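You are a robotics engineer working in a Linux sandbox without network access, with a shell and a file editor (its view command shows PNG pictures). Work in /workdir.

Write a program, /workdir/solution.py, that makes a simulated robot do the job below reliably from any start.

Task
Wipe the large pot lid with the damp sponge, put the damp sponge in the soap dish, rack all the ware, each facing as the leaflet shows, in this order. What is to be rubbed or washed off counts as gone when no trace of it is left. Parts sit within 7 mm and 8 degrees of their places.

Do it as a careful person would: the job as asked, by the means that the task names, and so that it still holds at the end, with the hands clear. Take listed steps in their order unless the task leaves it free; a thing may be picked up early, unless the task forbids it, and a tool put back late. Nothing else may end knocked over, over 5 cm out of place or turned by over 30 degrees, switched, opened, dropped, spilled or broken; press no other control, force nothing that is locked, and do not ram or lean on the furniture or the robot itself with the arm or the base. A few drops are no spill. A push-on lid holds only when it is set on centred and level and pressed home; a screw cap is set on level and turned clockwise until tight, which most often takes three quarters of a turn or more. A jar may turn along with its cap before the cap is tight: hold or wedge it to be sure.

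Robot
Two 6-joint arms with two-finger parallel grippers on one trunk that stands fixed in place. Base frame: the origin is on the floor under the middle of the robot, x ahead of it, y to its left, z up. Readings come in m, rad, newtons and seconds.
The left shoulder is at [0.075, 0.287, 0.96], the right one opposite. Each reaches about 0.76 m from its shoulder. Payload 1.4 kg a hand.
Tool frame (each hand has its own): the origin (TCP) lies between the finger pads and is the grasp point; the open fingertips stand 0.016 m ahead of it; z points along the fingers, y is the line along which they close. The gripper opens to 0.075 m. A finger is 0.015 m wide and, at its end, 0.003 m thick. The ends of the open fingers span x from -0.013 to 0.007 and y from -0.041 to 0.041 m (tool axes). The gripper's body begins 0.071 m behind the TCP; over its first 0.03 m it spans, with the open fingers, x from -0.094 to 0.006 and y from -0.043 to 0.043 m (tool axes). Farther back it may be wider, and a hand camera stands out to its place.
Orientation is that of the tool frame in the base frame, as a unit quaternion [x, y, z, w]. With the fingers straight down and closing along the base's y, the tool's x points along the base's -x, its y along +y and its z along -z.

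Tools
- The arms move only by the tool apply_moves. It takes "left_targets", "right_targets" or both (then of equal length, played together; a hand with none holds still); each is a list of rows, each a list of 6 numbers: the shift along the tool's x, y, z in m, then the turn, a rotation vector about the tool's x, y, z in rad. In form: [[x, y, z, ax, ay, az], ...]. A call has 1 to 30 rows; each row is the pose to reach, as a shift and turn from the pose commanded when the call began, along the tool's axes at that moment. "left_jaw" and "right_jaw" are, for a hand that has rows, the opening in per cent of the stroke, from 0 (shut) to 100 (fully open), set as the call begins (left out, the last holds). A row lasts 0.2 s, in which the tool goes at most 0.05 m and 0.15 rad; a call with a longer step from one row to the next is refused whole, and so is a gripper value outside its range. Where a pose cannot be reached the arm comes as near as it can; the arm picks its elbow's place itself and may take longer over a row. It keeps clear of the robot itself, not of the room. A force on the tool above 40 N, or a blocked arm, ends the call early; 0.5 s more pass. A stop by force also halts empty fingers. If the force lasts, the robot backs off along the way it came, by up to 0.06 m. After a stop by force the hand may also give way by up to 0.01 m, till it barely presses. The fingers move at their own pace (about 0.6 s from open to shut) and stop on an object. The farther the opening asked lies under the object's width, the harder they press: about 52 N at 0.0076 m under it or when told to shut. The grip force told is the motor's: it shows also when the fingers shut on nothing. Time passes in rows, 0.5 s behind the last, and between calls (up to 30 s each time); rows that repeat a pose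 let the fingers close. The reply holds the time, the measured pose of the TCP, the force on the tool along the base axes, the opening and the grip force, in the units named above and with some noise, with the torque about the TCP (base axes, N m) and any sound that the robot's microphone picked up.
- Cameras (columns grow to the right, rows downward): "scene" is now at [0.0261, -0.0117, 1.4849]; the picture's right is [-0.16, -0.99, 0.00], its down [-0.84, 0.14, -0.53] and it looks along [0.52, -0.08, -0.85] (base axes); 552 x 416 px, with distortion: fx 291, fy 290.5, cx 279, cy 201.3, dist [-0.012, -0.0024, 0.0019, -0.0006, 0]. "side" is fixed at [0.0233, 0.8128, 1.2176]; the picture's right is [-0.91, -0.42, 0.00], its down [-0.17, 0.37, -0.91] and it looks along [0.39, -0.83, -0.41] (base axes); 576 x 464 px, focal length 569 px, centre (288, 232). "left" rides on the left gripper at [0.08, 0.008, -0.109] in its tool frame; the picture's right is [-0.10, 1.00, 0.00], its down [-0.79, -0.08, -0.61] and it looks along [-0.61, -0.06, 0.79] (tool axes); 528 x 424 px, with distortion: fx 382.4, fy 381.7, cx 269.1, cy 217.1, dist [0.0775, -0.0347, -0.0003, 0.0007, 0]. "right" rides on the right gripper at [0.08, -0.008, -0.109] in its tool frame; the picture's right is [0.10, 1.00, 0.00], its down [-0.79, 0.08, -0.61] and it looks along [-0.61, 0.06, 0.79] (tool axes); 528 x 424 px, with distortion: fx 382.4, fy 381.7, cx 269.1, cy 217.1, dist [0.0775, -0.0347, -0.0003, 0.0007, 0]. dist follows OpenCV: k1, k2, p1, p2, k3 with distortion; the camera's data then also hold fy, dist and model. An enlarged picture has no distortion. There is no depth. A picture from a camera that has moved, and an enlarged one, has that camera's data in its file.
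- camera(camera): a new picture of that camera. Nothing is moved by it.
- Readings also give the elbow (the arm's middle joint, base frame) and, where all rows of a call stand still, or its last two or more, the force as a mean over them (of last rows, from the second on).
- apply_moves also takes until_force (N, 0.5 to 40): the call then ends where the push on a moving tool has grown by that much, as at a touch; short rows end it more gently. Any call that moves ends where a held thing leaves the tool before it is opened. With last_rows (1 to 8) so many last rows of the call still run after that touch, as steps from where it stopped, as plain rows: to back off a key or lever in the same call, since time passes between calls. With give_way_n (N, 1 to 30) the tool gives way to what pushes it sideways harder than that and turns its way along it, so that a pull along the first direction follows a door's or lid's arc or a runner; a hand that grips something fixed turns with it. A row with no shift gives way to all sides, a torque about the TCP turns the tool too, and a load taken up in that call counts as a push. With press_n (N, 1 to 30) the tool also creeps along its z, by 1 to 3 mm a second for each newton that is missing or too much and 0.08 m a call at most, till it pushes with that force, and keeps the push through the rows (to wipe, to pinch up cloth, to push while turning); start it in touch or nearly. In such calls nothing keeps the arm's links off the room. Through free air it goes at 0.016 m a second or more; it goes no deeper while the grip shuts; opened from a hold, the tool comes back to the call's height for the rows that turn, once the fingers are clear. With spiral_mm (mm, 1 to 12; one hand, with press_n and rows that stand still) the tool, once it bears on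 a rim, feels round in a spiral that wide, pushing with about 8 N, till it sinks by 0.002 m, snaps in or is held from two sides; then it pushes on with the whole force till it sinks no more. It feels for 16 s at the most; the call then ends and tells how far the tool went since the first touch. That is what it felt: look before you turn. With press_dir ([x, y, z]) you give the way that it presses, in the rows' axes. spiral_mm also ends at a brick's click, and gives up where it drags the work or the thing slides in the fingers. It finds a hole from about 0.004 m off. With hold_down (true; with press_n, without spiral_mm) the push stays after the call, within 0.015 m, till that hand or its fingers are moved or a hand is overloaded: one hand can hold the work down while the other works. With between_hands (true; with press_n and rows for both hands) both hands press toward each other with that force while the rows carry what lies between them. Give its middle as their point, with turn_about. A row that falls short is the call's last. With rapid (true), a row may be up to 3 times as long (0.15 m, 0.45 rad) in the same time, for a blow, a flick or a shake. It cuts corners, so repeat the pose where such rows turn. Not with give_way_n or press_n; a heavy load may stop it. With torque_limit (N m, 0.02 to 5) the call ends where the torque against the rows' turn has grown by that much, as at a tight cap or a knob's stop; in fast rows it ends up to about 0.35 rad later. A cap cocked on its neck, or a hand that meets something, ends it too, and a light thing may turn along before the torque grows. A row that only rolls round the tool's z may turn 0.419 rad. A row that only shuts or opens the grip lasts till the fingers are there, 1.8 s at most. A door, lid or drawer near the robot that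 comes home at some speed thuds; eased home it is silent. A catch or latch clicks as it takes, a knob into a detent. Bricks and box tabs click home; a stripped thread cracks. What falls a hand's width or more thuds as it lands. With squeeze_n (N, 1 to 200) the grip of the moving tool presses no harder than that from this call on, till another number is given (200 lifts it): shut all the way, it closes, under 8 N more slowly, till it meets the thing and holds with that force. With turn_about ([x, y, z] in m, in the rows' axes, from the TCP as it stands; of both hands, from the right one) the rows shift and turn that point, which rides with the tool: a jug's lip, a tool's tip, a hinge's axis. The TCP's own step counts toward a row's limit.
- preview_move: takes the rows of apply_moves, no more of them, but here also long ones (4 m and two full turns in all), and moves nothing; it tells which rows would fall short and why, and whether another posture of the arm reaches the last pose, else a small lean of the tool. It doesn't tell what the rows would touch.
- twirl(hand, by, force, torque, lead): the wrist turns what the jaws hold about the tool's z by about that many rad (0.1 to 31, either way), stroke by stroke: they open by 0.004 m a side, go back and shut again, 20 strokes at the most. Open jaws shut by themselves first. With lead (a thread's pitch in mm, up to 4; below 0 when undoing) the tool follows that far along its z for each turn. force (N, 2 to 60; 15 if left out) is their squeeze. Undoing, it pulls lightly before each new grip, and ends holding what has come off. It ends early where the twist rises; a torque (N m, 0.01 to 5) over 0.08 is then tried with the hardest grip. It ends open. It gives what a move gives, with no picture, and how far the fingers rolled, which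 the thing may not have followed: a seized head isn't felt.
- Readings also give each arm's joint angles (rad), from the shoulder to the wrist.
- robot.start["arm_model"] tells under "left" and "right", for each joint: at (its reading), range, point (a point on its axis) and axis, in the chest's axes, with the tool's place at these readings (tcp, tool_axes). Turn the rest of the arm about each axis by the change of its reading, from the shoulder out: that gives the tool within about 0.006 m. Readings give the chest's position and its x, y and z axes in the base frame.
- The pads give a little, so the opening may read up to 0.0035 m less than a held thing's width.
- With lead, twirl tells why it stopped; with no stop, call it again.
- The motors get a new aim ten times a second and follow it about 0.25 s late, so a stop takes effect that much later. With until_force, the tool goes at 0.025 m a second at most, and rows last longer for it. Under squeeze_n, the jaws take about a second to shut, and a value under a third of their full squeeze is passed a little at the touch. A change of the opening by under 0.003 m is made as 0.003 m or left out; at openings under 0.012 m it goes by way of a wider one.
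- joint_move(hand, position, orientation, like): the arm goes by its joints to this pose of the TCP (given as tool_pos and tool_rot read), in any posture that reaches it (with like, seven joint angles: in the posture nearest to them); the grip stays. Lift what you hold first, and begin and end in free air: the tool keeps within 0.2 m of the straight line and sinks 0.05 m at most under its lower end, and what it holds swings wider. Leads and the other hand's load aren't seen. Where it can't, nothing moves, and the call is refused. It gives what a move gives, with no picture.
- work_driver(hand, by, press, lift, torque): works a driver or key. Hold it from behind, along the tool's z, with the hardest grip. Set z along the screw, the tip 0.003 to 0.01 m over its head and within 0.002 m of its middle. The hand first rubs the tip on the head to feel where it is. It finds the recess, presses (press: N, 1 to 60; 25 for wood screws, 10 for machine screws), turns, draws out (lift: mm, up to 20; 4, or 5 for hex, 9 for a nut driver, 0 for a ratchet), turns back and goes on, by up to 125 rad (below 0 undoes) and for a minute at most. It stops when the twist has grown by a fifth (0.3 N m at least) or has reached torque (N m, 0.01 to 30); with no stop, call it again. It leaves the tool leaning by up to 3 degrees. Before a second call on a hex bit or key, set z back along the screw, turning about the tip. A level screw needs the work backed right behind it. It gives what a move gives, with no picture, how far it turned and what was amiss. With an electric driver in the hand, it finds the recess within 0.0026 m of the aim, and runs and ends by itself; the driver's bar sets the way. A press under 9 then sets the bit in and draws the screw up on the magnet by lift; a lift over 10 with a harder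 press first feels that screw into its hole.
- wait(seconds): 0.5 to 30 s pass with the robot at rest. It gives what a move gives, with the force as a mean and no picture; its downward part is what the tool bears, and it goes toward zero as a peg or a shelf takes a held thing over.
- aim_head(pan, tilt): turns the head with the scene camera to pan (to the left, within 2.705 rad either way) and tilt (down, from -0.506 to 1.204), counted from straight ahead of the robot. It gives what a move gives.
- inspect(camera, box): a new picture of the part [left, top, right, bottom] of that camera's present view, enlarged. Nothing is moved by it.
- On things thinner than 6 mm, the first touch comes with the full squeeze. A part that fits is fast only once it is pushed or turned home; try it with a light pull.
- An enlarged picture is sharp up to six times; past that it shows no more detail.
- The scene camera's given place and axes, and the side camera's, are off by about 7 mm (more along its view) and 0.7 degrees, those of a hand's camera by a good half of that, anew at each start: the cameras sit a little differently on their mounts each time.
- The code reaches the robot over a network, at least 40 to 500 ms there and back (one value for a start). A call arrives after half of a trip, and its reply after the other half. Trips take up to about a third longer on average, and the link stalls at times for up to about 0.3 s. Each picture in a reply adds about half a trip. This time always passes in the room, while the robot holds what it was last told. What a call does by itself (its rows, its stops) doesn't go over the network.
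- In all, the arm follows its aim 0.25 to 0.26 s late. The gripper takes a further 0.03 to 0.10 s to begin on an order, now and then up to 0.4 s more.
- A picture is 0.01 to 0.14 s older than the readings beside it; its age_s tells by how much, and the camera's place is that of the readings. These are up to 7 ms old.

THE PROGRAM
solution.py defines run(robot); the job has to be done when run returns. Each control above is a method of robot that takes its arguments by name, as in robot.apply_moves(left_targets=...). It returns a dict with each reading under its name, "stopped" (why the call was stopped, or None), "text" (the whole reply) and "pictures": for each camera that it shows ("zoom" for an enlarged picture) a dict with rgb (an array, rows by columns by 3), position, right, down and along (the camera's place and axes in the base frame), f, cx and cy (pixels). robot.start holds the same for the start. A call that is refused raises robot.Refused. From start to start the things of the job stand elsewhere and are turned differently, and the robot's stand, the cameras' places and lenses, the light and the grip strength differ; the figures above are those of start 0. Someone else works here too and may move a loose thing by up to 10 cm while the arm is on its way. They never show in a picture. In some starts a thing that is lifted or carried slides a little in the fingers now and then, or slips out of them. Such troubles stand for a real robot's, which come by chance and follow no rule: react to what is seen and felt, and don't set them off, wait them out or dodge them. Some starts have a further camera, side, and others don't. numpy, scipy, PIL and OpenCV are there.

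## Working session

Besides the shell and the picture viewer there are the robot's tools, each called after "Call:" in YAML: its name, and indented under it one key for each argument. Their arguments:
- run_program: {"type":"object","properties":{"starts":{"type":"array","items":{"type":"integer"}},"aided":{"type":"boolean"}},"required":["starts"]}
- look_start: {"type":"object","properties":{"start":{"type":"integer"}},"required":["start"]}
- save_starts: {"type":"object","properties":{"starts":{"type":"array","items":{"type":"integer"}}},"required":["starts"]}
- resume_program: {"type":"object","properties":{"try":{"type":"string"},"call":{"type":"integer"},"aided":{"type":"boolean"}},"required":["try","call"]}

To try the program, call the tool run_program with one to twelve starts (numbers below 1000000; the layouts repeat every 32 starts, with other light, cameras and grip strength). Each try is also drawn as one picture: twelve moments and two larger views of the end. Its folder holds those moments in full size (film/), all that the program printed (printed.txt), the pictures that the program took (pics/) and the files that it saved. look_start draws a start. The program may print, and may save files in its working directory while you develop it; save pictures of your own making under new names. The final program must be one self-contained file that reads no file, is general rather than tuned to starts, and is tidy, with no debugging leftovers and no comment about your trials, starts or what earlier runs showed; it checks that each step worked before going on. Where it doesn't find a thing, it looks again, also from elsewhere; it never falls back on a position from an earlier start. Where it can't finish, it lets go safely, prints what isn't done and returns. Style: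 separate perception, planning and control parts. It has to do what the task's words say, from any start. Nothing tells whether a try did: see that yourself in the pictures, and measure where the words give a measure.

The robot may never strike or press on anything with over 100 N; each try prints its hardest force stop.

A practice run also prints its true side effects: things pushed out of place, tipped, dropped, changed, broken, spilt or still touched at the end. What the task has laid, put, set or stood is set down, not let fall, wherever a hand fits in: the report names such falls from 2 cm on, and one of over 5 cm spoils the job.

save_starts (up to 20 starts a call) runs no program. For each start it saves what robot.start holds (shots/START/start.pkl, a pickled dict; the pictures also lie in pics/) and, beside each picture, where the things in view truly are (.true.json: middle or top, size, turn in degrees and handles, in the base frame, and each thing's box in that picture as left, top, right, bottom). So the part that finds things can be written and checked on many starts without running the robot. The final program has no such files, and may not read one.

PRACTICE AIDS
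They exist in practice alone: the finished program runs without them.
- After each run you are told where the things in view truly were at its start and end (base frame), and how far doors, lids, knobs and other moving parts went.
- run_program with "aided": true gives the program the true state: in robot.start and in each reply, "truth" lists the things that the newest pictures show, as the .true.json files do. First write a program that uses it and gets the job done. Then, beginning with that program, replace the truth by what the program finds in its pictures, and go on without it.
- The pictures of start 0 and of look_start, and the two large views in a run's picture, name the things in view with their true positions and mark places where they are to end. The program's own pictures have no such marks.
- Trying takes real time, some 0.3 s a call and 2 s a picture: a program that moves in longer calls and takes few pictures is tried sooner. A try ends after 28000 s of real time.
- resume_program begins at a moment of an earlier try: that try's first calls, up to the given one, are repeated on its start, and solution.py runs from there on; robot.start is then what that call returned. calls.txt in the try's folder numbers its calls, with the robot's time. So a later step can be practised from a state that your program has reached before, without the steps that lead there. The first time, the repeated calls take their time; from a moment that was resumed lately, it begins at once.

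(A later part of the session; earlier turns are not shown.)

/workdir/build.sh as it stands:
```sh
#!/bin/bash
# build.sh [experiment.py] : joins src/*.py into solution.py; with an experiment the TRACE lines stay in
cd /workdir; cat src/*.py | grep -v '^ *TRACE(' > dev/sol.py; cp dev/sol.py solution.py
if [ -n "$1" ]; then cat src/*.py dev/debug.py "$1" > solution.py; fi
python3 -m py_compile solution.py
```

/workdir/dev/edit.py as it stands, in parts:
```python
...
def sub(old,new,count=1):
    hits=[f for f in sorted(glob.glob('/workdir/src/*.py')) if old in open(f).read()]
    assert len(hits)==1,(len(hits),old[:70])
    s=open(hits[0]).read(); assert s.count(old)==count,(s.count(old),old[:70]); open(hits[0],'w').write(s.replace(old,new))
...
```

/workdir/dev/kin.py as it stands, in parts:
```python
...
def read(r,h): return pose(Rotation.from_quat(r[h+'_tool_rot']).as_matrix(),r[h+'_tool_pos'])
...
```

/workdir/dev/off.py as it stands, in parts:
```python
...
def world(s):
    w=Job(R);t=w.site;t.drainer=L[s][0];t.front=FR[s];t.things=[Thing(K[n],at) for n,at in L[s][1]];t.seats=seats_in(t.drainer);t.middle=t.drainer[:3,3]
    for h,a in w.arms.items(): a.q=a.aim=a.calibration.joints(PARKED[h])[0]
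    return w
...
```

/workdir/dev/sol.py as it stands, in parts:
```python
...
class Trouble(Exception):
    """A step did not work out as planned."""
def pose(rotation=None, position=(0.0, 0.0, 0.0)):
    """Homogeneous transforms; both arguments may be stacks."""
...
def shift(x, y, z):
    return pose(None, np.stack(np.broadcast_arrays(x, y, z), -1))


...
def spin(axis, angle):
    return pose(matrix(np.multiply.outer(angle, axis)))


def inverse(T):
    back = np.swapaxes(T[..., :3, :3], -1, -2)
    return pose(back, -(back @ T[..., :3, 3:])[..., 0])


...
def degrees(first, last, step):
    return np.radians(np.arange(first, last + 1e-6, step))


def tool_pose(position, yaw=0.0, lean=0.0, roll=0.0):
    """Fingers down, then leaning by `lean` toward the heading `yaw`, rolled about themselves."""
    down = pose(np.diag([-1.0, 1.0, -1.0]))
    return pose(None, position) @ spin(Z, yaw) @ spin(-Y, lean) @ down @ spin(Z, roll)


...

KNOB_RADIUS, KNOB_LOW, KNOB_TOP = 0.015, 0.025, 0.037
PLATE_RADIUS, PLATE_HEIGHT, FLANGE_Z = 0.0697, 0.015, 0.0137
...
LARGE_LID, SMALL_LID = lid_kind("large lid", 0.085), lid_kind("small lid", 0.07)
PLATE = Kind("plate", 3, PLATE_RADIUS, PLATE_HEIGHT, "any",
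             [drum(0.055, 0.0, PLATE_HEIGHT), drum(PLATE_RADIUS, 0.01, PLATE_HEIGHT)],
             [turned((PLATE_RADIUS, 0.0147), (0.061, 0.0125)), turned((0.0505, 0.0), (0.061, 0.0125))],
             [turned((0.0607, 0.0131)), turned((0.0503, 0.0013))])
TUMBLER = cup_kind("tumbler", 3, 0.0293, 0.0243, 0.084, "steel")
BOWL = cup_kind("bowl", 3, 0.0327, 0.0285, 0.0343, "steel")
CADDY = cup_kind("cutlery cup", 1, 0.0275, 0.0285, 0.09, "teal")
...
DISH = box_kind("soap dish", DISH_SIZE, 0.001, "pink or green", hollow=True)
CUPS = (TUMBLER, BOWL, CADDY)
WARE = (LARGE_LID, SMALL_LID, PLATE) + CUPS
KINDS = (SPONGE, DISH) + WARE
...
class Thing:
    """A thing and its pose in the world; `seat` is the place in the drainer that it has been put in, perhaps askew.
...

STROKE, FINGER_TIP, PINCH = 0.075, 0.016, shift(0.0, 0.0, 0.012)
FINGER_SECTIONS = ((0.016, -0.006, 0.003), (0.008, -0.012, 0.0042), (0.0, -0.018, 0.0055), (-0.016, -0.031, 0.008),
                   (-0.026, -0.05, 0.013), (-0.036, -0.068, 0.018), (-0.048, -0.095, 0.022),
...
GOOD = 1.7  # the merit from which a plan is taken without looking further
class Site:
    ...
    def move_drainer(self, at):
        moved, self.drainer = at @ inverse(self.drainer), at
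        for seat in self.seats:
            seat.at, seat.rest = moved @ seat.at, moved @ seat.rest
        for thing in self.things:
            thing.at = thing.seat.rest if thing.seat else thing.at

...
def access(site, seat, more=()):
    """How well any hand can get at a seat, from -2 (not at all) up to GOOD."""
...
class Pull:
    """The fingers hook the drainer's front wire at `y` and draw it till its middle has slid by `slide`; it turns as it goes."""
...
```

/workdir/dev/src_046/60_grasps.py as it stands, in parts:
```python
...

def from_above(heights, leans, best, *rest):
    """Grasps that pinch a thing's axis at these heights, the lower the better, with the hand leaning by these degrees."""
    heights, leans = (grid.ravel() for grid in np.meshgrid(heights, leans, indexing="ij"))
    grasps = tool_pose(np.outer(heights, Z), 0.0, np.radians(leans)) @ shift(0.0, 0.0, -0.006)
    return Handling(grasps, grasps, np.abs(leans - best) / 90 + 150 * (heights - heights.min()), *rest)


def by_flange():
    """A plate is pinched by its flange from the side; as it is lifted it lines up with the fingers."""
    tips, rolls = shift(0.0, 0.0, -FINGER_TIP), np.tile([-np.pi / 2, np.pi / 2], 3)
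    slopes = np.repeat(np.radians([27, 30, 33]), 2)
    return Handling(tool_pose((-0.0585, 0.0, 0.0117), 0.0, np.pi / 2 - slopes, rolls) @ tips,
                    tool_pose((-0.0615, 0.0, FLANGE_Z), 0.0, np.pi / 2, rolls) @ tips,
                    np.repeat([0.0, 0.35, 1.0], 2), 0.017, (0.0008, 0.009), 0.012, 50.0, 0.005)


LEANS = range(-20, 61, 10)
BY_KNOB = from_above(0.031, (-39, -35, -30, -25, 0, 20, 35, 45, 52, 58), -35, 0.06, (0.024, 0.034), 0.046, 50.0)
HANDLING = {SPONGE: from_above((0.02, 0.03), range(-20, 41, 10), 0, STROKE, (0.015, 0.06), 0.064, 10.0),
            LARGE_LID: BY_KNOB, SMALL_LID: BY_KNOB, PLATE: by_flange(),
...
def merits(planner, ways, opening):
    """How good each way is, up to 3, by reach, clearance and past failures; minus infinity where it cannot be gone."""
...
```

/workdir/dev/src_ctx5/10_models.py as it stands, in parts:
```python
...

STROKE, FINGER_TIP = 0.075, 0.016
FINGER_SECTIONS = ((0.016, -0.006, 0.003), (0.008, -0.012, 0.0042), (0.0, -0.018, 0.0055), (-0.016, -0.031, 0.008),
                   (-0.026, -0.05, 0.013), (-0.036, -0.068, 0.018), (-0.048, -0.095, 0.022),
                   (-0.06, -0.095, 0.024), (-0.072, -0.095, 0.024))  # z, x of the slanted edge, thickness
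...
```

View /workdir/pics/m.png

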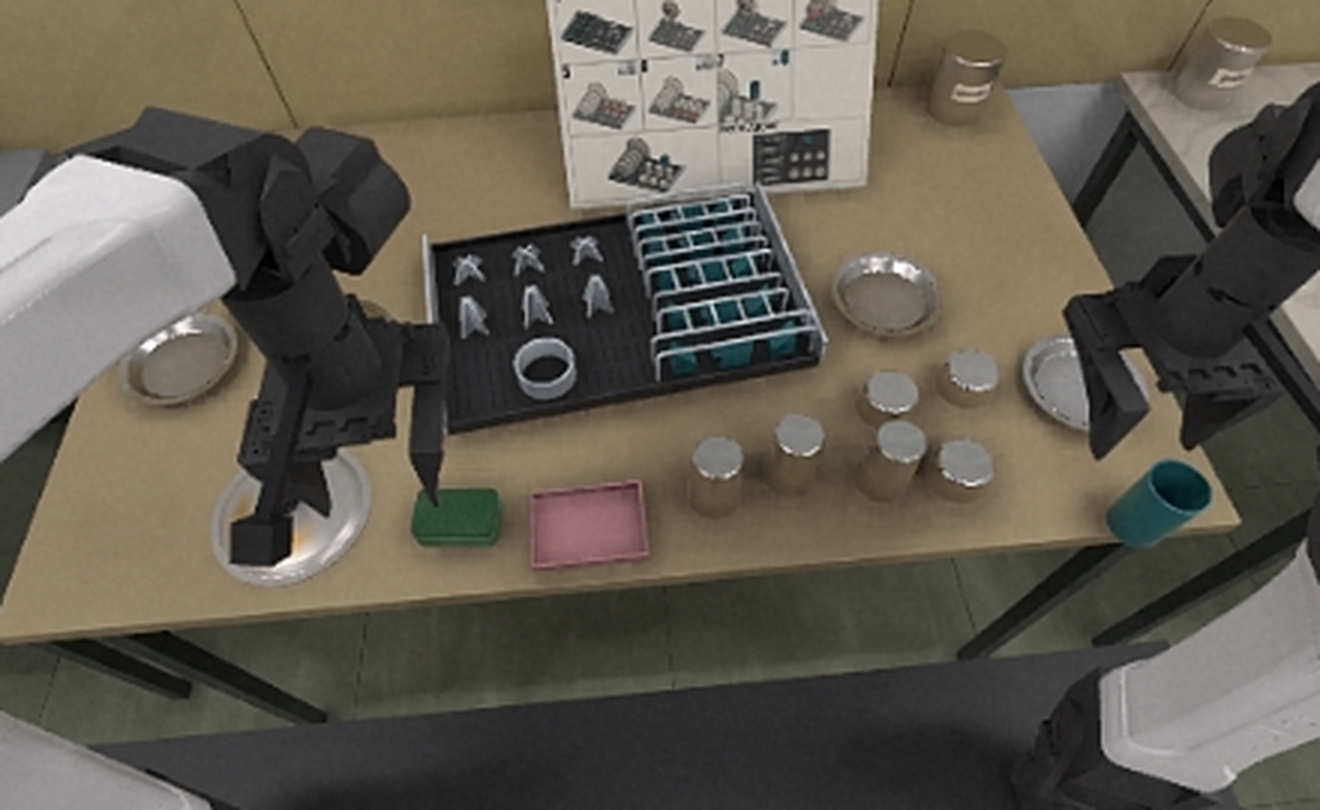

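```bash
cd /workdir && cat dev/edit.py; grep -n "middle" src/*.py dev/debug.py | grep -v '"""' | cut -c1-170; grep -n "def sight_held" -B1 -A26 src/30_things.py; cat dev/debug.py
```

```text
import re,glob
def sub(old,new,count=1):
    hits=[f for f in sorted(glob.glob('/workdir/src/*.py')) if old in open(f).read()]
    assert len(hits)==1,(len(hits),old[:70])
    s=open(hits[0]).read(); assert s.count(old)==count,(s.count(old),old[:70]); open(hits[0],'w').write(s.replace(old,new))
def redef(name,new):
    "replace a whole top-level function or a method"
    for f in sorted(glob.glob('/workdir/src/*.py')):
        s=open(f).read(); m=re.search(r'^( *)def '+name+r'\(.*?(?=\n\n+(?! {0,99}\n)(?!\1 )|\Z)',s,re.S|re.M)
        if m:
            tail=m.group(0)[len(m.group(0).rstrip('\n')):]
            open(f,'w').write(s[:m.start()]+new.strip('\n')+tail+s[m.end():]); return
    raise KeyError(name)
src/10_models.py:5:# The drainer's frame: origin on the table under its middle, x toward the large lid's slot,
src/20_camera.py:104:        middle = (low + high) / 2 + (cell - (counts - 1) / 2) * (span - 8)
src/20_camera.py:105:        left, top = np.clip(middle - span / 2, 0, size - span).astype(int).tolist()
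src/30_things.py:143:    middle = np.angle(np.exp(1j * angles[stained]).sum())
src/30_things.py:144:    offsets = np.angle(np.exp(1j * (angles[stained] - middle)))
src/30_things.py:145:    return middle + np.percentile(offsets[np.abs(offsets) < 1.9], (4, 96)).mean()
src/30_things.py:212:    edges, steps, middle = thing_edges(kind), np.arange(-0.016, 0.0161, 0.002), [kind.height / 2 * Z]
src/30_things.py:216:            if view.looked_up(changed, view.project(carried(at, middle))[0])[0]:
src/50_planning.py:92:            middle = np.clip((first + last) / 2 + detour, *EASY_LIMITS.T)
src/50_planning.py:93:            ways = np.stack(np.broadcast_arrays(start, first, middle if spread else (first + last) / 2, last, goal), 1)
src/65_strategy.py:13:        self.drainer, self.middle, self.front = None, None, None  # its pose, its first place, the x of the table's edge
src/65_strategy.py:48:        behind = block((self.middle[0] + 0.17, 1.3), (-0.9, self.middle[1] + 0.2), (0.0, 0.3))
src/65_strategy.py:61:        (x, y, _), radius = self.middle, thing.kind.radius
src/65_strategy.py:201:    others, most = [solid for thing in site.things for solid in thing.solids], 0.038 - norm(site.drainer[:3, 3] - site.middle)
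src/80_workplace.py:78:        site.middle, site.front, site.seats = site.drainer[:3, 3], table_front(self.scene, site.drainer), seats_in(site.drainer)
src/80_workplace.py:102:                tools = viewpoints(planner, [self.site.middle + [x, -SIDE[hand] * y, 0.0]], 0.045)
src/80_workplace.py:113:        spots = site.middle + corners(np.arange(-0.38, 0.26, 0.025), np.arange(-0.66, 0.66, 0.025), (0.0,))
src/80_workplace.py:131:        view = self.overhead(site.middle + corners((-0.42, 0.26), (-0.7, 0.7), (0.0, 0.09)))
dev/debug.py:76:        log('survey', 'seated' if seated else 'NOT SEATED', len(things), 'MISSING' * (len(things) < 14), draw(v, things, 'survey'), 'drainer', (w.site.dra
102-
103:def sight_held(views, kind, in_hand, opening):
104-    """The pose of a held thing in the tool frame, or None.  The views' poses are given in that frame; the hand's own is first."""
105-    edges, steps, pinch, give = thing_edges(kind, False), np.arange(-0.014, 0.0141, 0.001), shift(0.0, 0.0, 0.006), 1.0
106-    if kind is PLATE:
107-        steps, pinch, give = steps[10:-10], PINCH, 0.03
108-        in_hand = max(plate_in_fingers(in_hand, opening, np.linspace(0.5, 1.4, 10)),
109-                      key=lambda at: edge_scores(views[:1], edges, at, np.outer(steps / 4, Y)).max())
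110-    guesses = pinch @ spin(Y, degrees(-24, 24, 3)) @ inverse(pinch) @ in_hand
111-    spread = (0.004, 0.001 * give, 0.004, 0.02 * give, 0.02, 0.01 * give)
112-    return best_fit(views, edges, in_hand, guesses, corners(steps, (0.0,), steps), spread)
113-
114-
115-def is_seated(view, seat, least=0.35):
116-    """Whether a picture shows a thing in this seat of the drainer."""
117-    steps = np.arange(-0.008, 0.0081, 0.002)
118-    at = best_fit([view], thing_edges(seat.kind, False), seat.rest, seat.rest[None], corners(steps, steps, (-0.002, 0.0, 0.002)),
119-                  (0.004, 0.05), least)
120-    return (at is not None and norm(at[:3, 3] - seat.rest[:3, 3]) < 0.007
121-            and angle_between(at[:3, 2], seat.rest[:3, 2]) < np.radians(8))
122-
123-
124-def dome_pixels(view, lid, angles, radii):
125-    return view.project(carried(lid.at @ spin(Z, angles), np.c_[radii, 0 * radii, DOME_TOP - radii ** 2 / (2 * DOME_RADIUS)]))[0]
126-
127-
128-def yellowness(view, lid, angles, glare):
129-    """How much yellower the middle ring of the dome is than its borders, at these angles of the lid; NaN where unseen."""


import pickle, os, sys, time, traceback, types
np.set_printoptions(precision=1, suppress=True, linewidth=200)
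LOG = open('log.txt', 'a'); W = [None]; T0 = time.time(); NPIC = [0]; VERBOSE = [False]
def log(*a):
    print(' '.join(str(x) for x in a)[:400], file=LOG, flush=True)
class Spy:
    def __init__(s, robot, n=0):
        s.r, s.n, s.start, s.Refused, s.t = robot, n, robot.start, robot.Refused, 0
    def __getattr__(s, k):
        if k.startswith('__'): raise AttributeError(k)
        f = getattr(s.r, k)
        def g(**kw):
            s.n += 1
            try: r = f(**kw)
            except s.Refused as e: log('  call', s.n, k, 'REFUSED', e); raise
            s.last = r; s.t = r.get('t', s.t)
            extra = [l[-130:] for l in r['text'].split('\n') if not l.startswith(('t:', 'left_', 'right_', 'chest', 'head', 'left joints allow', 'right joints allow', 'stops so far', 'stopped in row'))]
            if k not in ('camera', 'inspect') and (r.get('stopped') or extra): log('  call', s.n, k, 't', s.t, (r.get('stopped') or '')[:75], extra)
            return r
        return g
def save(w, name):
    r = w.robot; w.robot = None; o = w.orderly; w.orderly = o and packed(o)
    for a in w.arms.values(): a.robot = None
    pickle.dump((r.n, w), open(name + '.pkl', 'wb')); log('SAVED', name, 'call', r.n, 't', r.t, 'wall %.0f' % (time.time() - T0))
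    w.robot = r; w.orderly = o
    for a in w.arms.values(): a.robot = r
def resume(robot, path):
    n, w = pickle.load(open('/workdir/runs/' + path + '.pkl', 'rb'))
    w.robot = Spy(robot, n); W[0] = w; w.orderly = getattr(w, 'orderly', None) and unpacked(w.orderly)
    for a in w.arms.values(): a.robot = w.robot
    return w
_m = types.ModuleType('solx'); sys.modules['solx'] = _m
for _k, _v in list(globals().items()):
    if isinstance(_v, type) and _v.__module__ == __name__: _v.__module__ = 'solx'; setattr(_m, _k, _v)
def _kind(name): return next(k for k in KINDS if k.name == name)
_kind.__module__ = 'solx'; _m._kind = _kind
Kind.__reduce__ = lambda s: (_kind, (s.name,))
Kind.__repr__ = lambda s: s.name
def picture(im, name):
    NPIC[0] += 1; cv2.imwrite('d%03d_%s.jpg' % (NPIC[0], name.replace(' ', '')), im, [1, 92]); return 'd%03d' % NPIC[0]
def drawn(view, models, colours=None):
    im = view.rgb[:, :, ::-1].copy()
    for k, (edges, at) in enumerate(models):
        at = inverse(at) @ view.at; _, p, n = edges(view, at)
        for u in view.project(p[::2], at)[0]: cv2.circle(im, (int(u[0] * 16), int(u[1] * 16)), 10, colours[k] if colours else (0, 0, 255), -1, cv2.LINE_AA, 4)
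    return im
def draw(view, things, name): return picture(drawn(view, [(thing_edges(t.kind), t.at) for t in things]), name)
def packed(v): return dict(jpg=cv2.imencode('.jpg', v.rgb, [1, 95])[1], hidden=cv2.imencode('.png', v.hidden)[1], focal=v.focal, centre=v.centre, at=v.at)
def unpacked(d):
    v = View.__new__(View); v.rgb = cv2.imdecode(d['jpg'], 1); v.hidden = cv2.imdecode(d['hidden'], 0); v.focal, v.centre, v.at = d['focal'], d['centre'], d['at']
    v.height, v.width = v.hidden.shape; v.told = v.at; v.smooth = cv2.GaussianBlur(v.rgb.astype(np.float32), (0, 0), 0.7); return v
def snap(w, p, name, size=0.13, cams=('side', 'scene')):
    ims = []
    for c in cams:
        if c == 'side' and not getattr(w, 'side', 0): continue
        if c in HANDS: ims.append(w.robot.camera(camera=c)['pictures'][c]['rgb']); continue
        v = w.scene if c == 'scene' else w.side
        u, z = v.project(np.array(p)); h = size * v.focal[0] / z
        b = [max(0, u[0] - h), max(0, u[1] - .8 * h), min(v.width, u[0] + h), min(v.height, u[1] + .8 * h)]
        ims.append(w.robot.inspect(camera=c, box=[int(x) for x in b])['pictures']['zoom']['rgb'])
    picture(np.hstack([cv2.resize(i[:, :, ::-1], (500, 400), interpolation=cv2.INTER_AREA) for i in ims]), name)
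def lean_of(g): return round(float(np.degrees(angle_between(g[:3, 2], -Z))))
def TRACE(what, *a):
    w = W[0]; now = 't %.0f c%d w%.0f p%.0f' % (w.robot.t, w.robot.n, time.time() - T0, time.process_time())
    if what == 'fit':
        vs, edges, guess, at, score = a; kind = next(c.cell_contents for c in edges.__closure__ if isinstance(c.cell_contents, Kind)); why = sys._getframe(2).f_code.co_name[-4:]
        ims = [drawn(v, [(edges, guess), (edges, at)], [(255, 128, 0), (0, 0, 255)]) for v in vs]
        if why == 'ated': u = np.clip(vs[0].project(guess[:3, 3])[0].astype(int) - 150, 0, None); ims = [ims[0][u[1]:u[1] + 300, u[0]:u[0] + 300]]
        name = picture(np.hstack([i[:416] for i in ims]), why + kind.name)
        if why != 'ated': pickle.dump(dict(views=[packed(v) for v in vs], kind=kind.name, guess=guess, at=at, score=score), open('%s_%s%s.pkl' % (name, why, kind.name.replace(' ', '')), 'wb'))
        log('   fit', why, kind.name, '%.2f' % score, gap(at, guess) * 1000, name)
    elif what == 'survey':
        v, seated = a; things = w.site.things
        log('survey', 'seated' if seated else 'NOT SEATED', len(things), 'MISSING' * (len(things) < 14), draw(v, things, 'survey'), 'drainer', (w.site.drainer[:2, 3] - w.site.middle[:2]) * 1000, '%.1f' % np.degrees(heading(w.site.drainer)), now)
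        pickle.dump(dict(view=packed(v), drainer=w.site.drainer, things=[(t.kind.name, t.at, bool(t.seat)) for t in things]), open('d%03d_survey.pkl' % NPIC[0], 'wb'))
        old = getattr(w, 'was', [])
        for t in things:
            if not t.seat and not any(k is t.kind and norm(p - t.at[:3, 3]) < 0.006 for k, p in old): log('   at', t.kind.name, t.at[:3, 3] * 1000, round(np.degrees(heading(t.at))))
        w.was = [(t.kind, t.at[:3, 3].copy()) for t in things]
    elif what == 'clean': log('  clean?', len(a[1]), np.percentile(a[1], (20, 50, 80)) * 100 if len(a[1]) else '', 'gloss %.3f' % a[2], picture(a[0].rgb[:, :, ::-1], 'clean'), now)
    elif what == 'move': m = a[0]; log('MOVE', m.hand, m.thing.kind.name, m.thing.at[:3, 3] * 1000, 'to', m.seat.at[:3, 3] * 1000, 'merit %.2f' % m.merit, 'lean', lean_of(m.grasp), now)
    elif what == 'wipe': p = a[0]; log('WIPE', p.wiper, '%.2f' % p.merit, p.at[:3, 3] * 1000, round(np.degrees(heading(p.at))), 'lean', lean_of(p.hold), now); save(w, 'c%d' % w.robot.n)
    elif what == 'trouble': log('TROUBLE', a[0], now, '>'.join(f.name for f in traceback.extract_tb(a[0].__traceback__)[1:])); picture(np.hstack([cv2.resize(w.robot.camera(camera=c)['pictures'][c]['rgb'][:, :, ::-1], (530, 420)) for c in ('left', 'scene', 'right')]), 'trouble')
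    elif what == 'seen': pass
    elif what == 'drawn': log('  drawn', a[0].force, gap(a[0].at, a[0].calibration.tool(a[0].aim)) * 1000); snap(w, a[0].at[:3, 3], what, 0.07, ('side', 'scene', a[0].hand))
    elif what == 'stray':
        v, kind, changed, score, at, found = a
        if at is None: log('  STRAY none', kind.name, now); return
        log('  STRAY', kind.name, '%.2f' % score, 'plain %.2f' % edge_scores([v], thing_edges(kind), found.at)[0] if found else '', at[:3, 3] * 1000, at[:3, 2] * 100, now)
    elif what == 'pull': log('PULL', a[0], now)
    elif what == 'checkpoint': save(w, 'c%d' % w.robot.n)
    elif what == 'sighted':
        arm, v, fit = a; log('   sighted', *(('%.2f' % fit.share, fit.count, gap(w.site.drainer @ fit.at, v.at) * 1000) if fit else ()))
    else:
        arm, t = a[:2]; log('  ' + what, t.kind.name, 'open %.1f' % (arm.opening * 1000), 'F', arm.force, 'miss', gap(arm.at, arm.calibration.tool(arm.aim)) * 1000, ['%.1f' % (1000 * x) for x in a[2:]], now)
        if what == 'in' and a[2] > 0.008 or VERBOSE[0] and what in ('in', 'out'): snap(w, arm.at[:3, 3], what, 0.14, ('side', 'scene', arm.hand))
def begin(robot):
    w = W[0] = Job(Spy(robot)); w.side = 0
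    if 'side' in robot.start['pictures']: w.side = View(robot.start['pictures']['side']); w.side.at = shift(0, 0, -TABLE_HEIGHT) @ w.side.told
    return w
def guarded(w, f):
    try: f()
    except Exception: log('CRASH'); [log(l) for l in traceback.format_exc().split('\n')]; print(traceback.format_exc()[-600:])
    if w.site.drainer is not None: snap(w, w.site.drainer[:3, 3] + [0, 0, 0.05], 'end', 0.27)
    undone = w.left_undone(); log('END', undone, 't', w.robot.t, 'wall %.0f' % (time.time() - T0)); print('undone:', undone)
```

```bash
cd /workdir && for f in runs/04[125]_*/log.txt; do grep -A12 'PULL Pull' $f | grep -m3 'PULL Pull\|drawn\|^survey' | sed 's/np.float64//; s/survey seated 14  d[0-9]* //; s/ t [0-9]* c.*//' | cut -c1-90 | tr '\n' '|'; grep -q 'PULL Pull' $f && echo " $f $(grep -m1 '^survey' $f | sed 's/.*\] //; s/ t .*//')"; done | cut -c1-230
```

```text
PULL Pull(y=0.065, slide=(0.03790792258447078))|  drawn [2.1 0.9 6.8] [  27.8    7.2   17.3   17.3 -135.3   -0.6]|drainer [-25.8   4.5] 2.8| runs/042_start80/log.txt -0.4
PULL Pull(y=0.065, slide=(0.037941373298705165))|  drawn [ 1.8 -0.8 -0.1] [  5.3   3.    2.1   9.7 -18.5   5.8]|drainer [-14.3   1.6] 0.5| runs/042_start85/log.txt -1.5
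```

```bash
cd /workdir && for s in 80 85; do grep -m1 -A22 'PULL Pull' runs/042_start$s/log.txt | cut -c1-200; echo; done; grep -l 'PULL Pull' runs/0[34]*/log.txt
```

```text
PULL Pull(y=0.065, slide=np.float64(0.03790792258447078)) t 704 c378 w2484 p53
  drawn [2.1 0.9 6.8] [  27.8    7.2   17.3   17.3 -135.3   -0.6]
survey seated 14  d030 drainer [-25.8   4.5] 2.8 t 764 c411 w2568 p66
PULL None t 764 c411 w2569 p67
PULL None t 764 c411 w2570 p67
PULL None t 764 c411 w2571 p68
MOVE left large lid [417.1 269.3   0. ] to [782.6  23.5 104. ] merit 2.22 lean 39 t 764 c411 w2573 p68
   fit ying large lid 0.79 [-3.8  2.8 -1.8 -1.7  4.1 -0. ] d031
   fit ying large lid 0.84 [ 1.5  1.2 -0.  -5.6 -1.3 -0. ] d032
  shut large lid open 29.4 F [-1.6  0.2 -0.1] miss [ 1.1 -0.1 -1.4  2.8 -8.   0.5] [] t 802 c419 w2593 p69
  lifted large lid open 29.0 F [ 1.1  0.7 -2. ] miss [ 2.5  0.3 -1.8 -1.6  0.   4.6] [] t 807 c422 w2601 p69
  hover large lid open 29.0 F [-3.2  0.9 -0.7] miss [-2.4  1.5 -8.3 10.4 25.7 -2.3] [] t 814 c423 w2610 p69
   fit held large lid 0.53 [ 1.7  0.7  0.   0.9 -3.   1.6] d033
   sighted
  in large lid open 29.0 F [-0.2  0.1 -0.6] miss [-0.2 -2.1  2.8 -2.2  2.4 -0.4] ['3.5'] t 824 c431 w2625 p69
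  in large lid open 29.0 F [-3.8  1.7 -0.2] miss [-0.1 -2.   3.4 -2.6 -4.   0.9] ['3.9'] t 825 c432 w2627 p69
  in large lid open 29.0 F [-0.8  0.  -0.1] miss [ 0.  -1.9  4.7 -2.3 -3.   0.9] ['5.0'] t 827 c433 w2629 p69
  in large lid open 29.0 F [-3.   1.9  1.4] miss [  1.5  -1.8   4.5  -3.6 -11.    3.7] ['5.1'] t 828 c434 w2631 p69
  out large lid open 46.0 F [ 2.4 -1.7 -1.1] miss [  1.6  -1.1   5.1 -10.3  -8.4   4.9] [] t 832 c436 w2635 p69
   fit ated large lid 0.55 [ -1.2  -0.3   1.    2.4 -23.1  23.7] d034
survey seated 14  d035 drainer [-25.8   4.5] 2.8 t 840 c452 w2663 p75
SAVED c452 call 452 t 839.9 wall 2663
MOVE right tumbler [ 441.7 -191.9   -0. ] to [ 669.  -124.    15.3] merit 2.61 lean 50 t 840 c452 w2674 p80

PULL Pull(y=0.065, slide=np.float64(0.037941373298705165)) t 636 c402 w2192 p61
  call 406 apply_moves t 658.2 stopped in row 13 (left hand): the force on the tool changed by as much as was asked; the commanded pose now lies on the row's line, as far along as the tool got ['stopp
  drawn [ 1.8 -0.8 -0.1] [  5.3   3.    2.1   9.7 -18.5   5.8]
survey seated 14  d039 drainer [-14.3   1.6] 0.5 t 676 c428 w2241 p72
PULL Pull(y=0.065, slide=np.float64(0.023607163246660623)) t 676 c428 w2243 p74
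  call 432 apply_moves t 701.6 stopped in row 13 (left hand): the force on the tool changed by as much as was asked; the commanded pose now lies on the row's line, as far along as the tool got ['stopp
  call 433 apply_moves t 702.9 stopped in row 2 (left hand): the force on the tool changed by as much as was asked; the commanded pose now lies on the row's line, as far along as the tool got ['stoppe
TROUBLE the fingers do not get behind the drainer's wire t 703 c433 w2259 p75 draw_drainer_near
survey seated 14  d041 drainer [-29.6   2. ] 1.6 t 714 c449 w2299 p86
PULL Pull(y=0.065, slide=np.float64(0.008288332736208229)) t 714 c449 w2301 p87
  call 455 apply_moves t 740.1 stopped in row 13 (left hand): the force on the tool changed by as much as was asked; the commanded pose now lies on the row's line, as far along as the tool got ['stopp
  call 456 apply_moves t 741.4 stopped in row 2 (left hand): the force on the tool changed by as much as was asked; the commanded pose now lies on the row's line, as far along as the tool got ['stoppe
  drawn [12.   1.8  4.1] [  37.6    0.4   20.4    0.7 -164.1    5.5]
survey seated 14  d043 drainer [-33.3   1.8] 2.2 t 762 c481 w2344 p93
PULL None t 762 c481 w2345 p93
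MOVE left large lid [411.9 269.5   0. ] to [783.6 149.9 104. ] merit 2.22 lean 39 t 762 c481 w2345 p94
   fit ying large lid 0.82 [-0.7 -1.  -0.2 -6.   0.1 -0. ] d044
   fit ying large lid 0.86 [ 1.4  1.3  0.   0.1 -2.9  0. ] d045
  shut large lid open 29.1 F [-0.7 -0.5  0.5] miss [ 1.7 -0.3 -1.5 -3.3 -0.9  6.1] [] t 780 c489 w2357 p94
  lifted large lid open 28.5 F [ 0.2  0.9 -1.9] miss [ 0.7 -1.2 -2.2 -5.6  6.4  4.9] [] t 784 c492 w2362 p94
  hover large lid open 28.5 F [ 0.   0.4 -0.2] miss [-3.  -1.7 -6.   0.3 21.6 -4.5] [] t 790 c493 w2370 p94
   fit held large lid 0.61 [ 1.2  0.5 -1.3  3.4 -4.7 -0.2] d046
   sighted

runs/039_start33/log.txt
runs/039_start44/log.txt
runs/039_start48/log.txt
runs/039_start53/log.txt
runs/040_start48/log.txt
runs/040_start53/log.txt
runs/042_start80/log.txt
runs/042_start85/log.txt
```

```bash
cd /workdir && cp -r src dev/src_047 && cd dev && export OMP_NUM_THREADS=1 && python3 - <<'EOF'
from edit import *
import re
# ---- grasps
sub('''def from_above(heights, leans, best, *rest):''','''def from_above(heights, leans, best, *rest):''')
sub('''    grasps = tool_pose(np.outer(heights, Z), 0.0, np.radians(leans)) @ shift(0.0, 0.0, -0.006)
''','''    grasps = tool_pose(np.outer(heights, Z), 0.0, np.radians(leans)) @ inverse(PADS)
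''')
sub('STROKE, FINGER_TIP, PINCH = 0.075, 0.016, shift(0.0, 0.0, 0.012)\n',
    'STROKE, FINGER_TIP = 0.075, 0.016\nPADS, PINCH = shift(0.0, 0.0, 0.006), shift(0.0, 0.0, 0.012)  # where the fingers bear on a bulky thing, and on a plate\n')
sub('np.arange(-0.014, 0.0141, 0.001), shift(0.0, 0.0, 0.006), 1.0','np.arange(-0.014, 0.0141, 0.001), PADS, 1.0')
sub('''def by_flange():''','''def swivelled(hold, angle):
    """A hold after the hand has turned by this angle about the line between its pads."""
    return hold @ PADS @ spin(-Y, angle) @ inverse(PADS)


def swivel_in(kind, hold):
    """How far a thing is swivelled in the fingers for this hold: the table keeps the hand from lying along a lid."""
    return np.radians(36) * (kind in LIDS) * (hold[..., 2, 2] > -0.35)


def by_knob():
    lid = from_above(KNOB_MIDDLE, (-39, -35, -30, -25, 0, 20, 35, 45, 52, 58, 81, 88, 94), -35, 0.06, (0.024, 0.034), 0.046, 50.0)
    return replace(lid, grasps=swivelled(lid.holds, -swivel_in(LARGE_LID, lid.holds)))


def by_flange():''')
sub('''LEANS = range(-20, 61, 10)
BY_KNOB = from_above(0.031, (-39, -35, -30, -25, 0, 20, 35, 45, 52, 58), -35, 0.06, (0.024, 0.034), 0.046, 50.0)
''','''LEANS, BY_KNOB = range(-20, 61, 10), by_knob()
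''')
sub('KNOB_RADIUS, KNOB_LOW, KNOB_TOP = 0.015, 0.025, 0.037','KNOB_RADIUS, KNOB_LOW, KNOB_MIDDLE, KNOB_TOP = 0.015, 0.025, 0.031, 0.037')
sub('''CUPS = (TUMBLER, BOWL, CADDY)
WARE = (LARGE_LID, SMALL_LID, PLATE) + CUPS''','''LIDS, CUPS = (LARGE_LID, SMALL_LID), (TUMBLER, BOWL, CADDY)
WARE = (*LIDS, PLATE, *CUPS)''')
s=open('/workdir/src/60_grasps.py').read().rstrip('\n')+'''


def way_to_swivel(planner, lid, hold, angle, spots):
    """Tool poses that stand a held lid on its far edge on one of the spots, turn the hand about its knob, and lift it again."""
    axis, places = hold[:3, 1], (spots[:, None] @ spin(Z, degrees(0, 330, 30))).reshape(-1, 1, 4, 4)
    on_edge = spin(axis, np.arctan2(lid.radius, KNOB_MIDDLE) + angle / 4) @ pose(None, lid.radius * np.cross(Z, axis))
    ways = shift(0.0, 0.0, [0.04, -0.003, -0.003, -0.003, 0.04]) @ places @ on_edge @ swivelled(hold, angle * np.array([0, 0, 0.5, 1, 1]))
    scores = merits(planner, ways, 2 * KNOB_RADIUS)
    if scores.max(initial=-np.inf) == -np.inf:
        raise Trouble(f"there is no room to swivel the {lid.name}")
    return ways[scores.argmax()]


'''
open('/workdir/src/60_grasps.py','w').write(s)
EOF
cd .. && ./build.sh && cd dev && cat > t70.py <<'EOF'
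from off import *
for s in range(32):
    site=world(s).site;d0=site.drainer;site.things=[];o=[]
    for slide in (0,0.02,0.038):
        site.move_drainer(d0@Pull(0.065,slide*np.sign(d0[0,0])).effect)
        filled=[Thing(x.kind,x.rest,x) for x in site.seats]
        a=np.array([access(site,t.seat,filled[:min(k,5)]) for k,t in enumerate(filled)])
        o.append('%.1f/%.1f'%(a.min(),(a-GOOD).sum()))
        if a.min()>1.3: break
    print(s,'%.3f'%d0[0,3],*o,end=' | ',flush=True)
EOF
python3 t70.py
```

```text
0 0.608 1.7/0.0 | 1 0.655 1.4/-0.4 | 2 0.623 1.7/0.0 | 3 0.610 1.7/0.0 | 4 0.575 1.7/0.0 | 5 0.628 1.7/0.0 | 6 0.661 0.2/-1.5 0.7/-1.0 1.2/-0.5 | 7 0.593 1.7/0.0 | 8 0.574 1.7/0.0 | 9 0.568 1.7/0.0 | 10 0.602 1.7/0.0 | 11 0.635 1.7/0.0 | 12 0.686 -2.0/-5.5 1.2/-0.5 1.4/-0.3 | 13 0.580 1.7/0.0 | 14 0.631 1.7/0.0 | 15 0.611 1.7/0.0 | 16 0.692 -2.0/-11.7 0.7/-1.8 1.5/-0.2 | 17 0.622 1.7/0.0 | 18 0.660 -2.0/-29.6 -2.0/-27.4 -2.0/-24.6 | 19 0.561 1.7/0.0 | 20 0.589 1.7/0.0 | 21 0.698 -2.0/-9.3 0.5/-1.7 1.1/-0.6 | 22 0.607 1.7/0.0 | 23 0.653 1.4/-0.3 | 24 0.610 1.7/0.0 | 25 0.611 1.7/0.0 | 26 0.619 1.7/0.0 | 27 0.547 1.7/0.0 | 28 0.558 1.7/0.0 | 29 0.654 1.7/0.0 | 30 0.632 1.7/0.0 | 31 0.642 1.7/0.0 | 
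```

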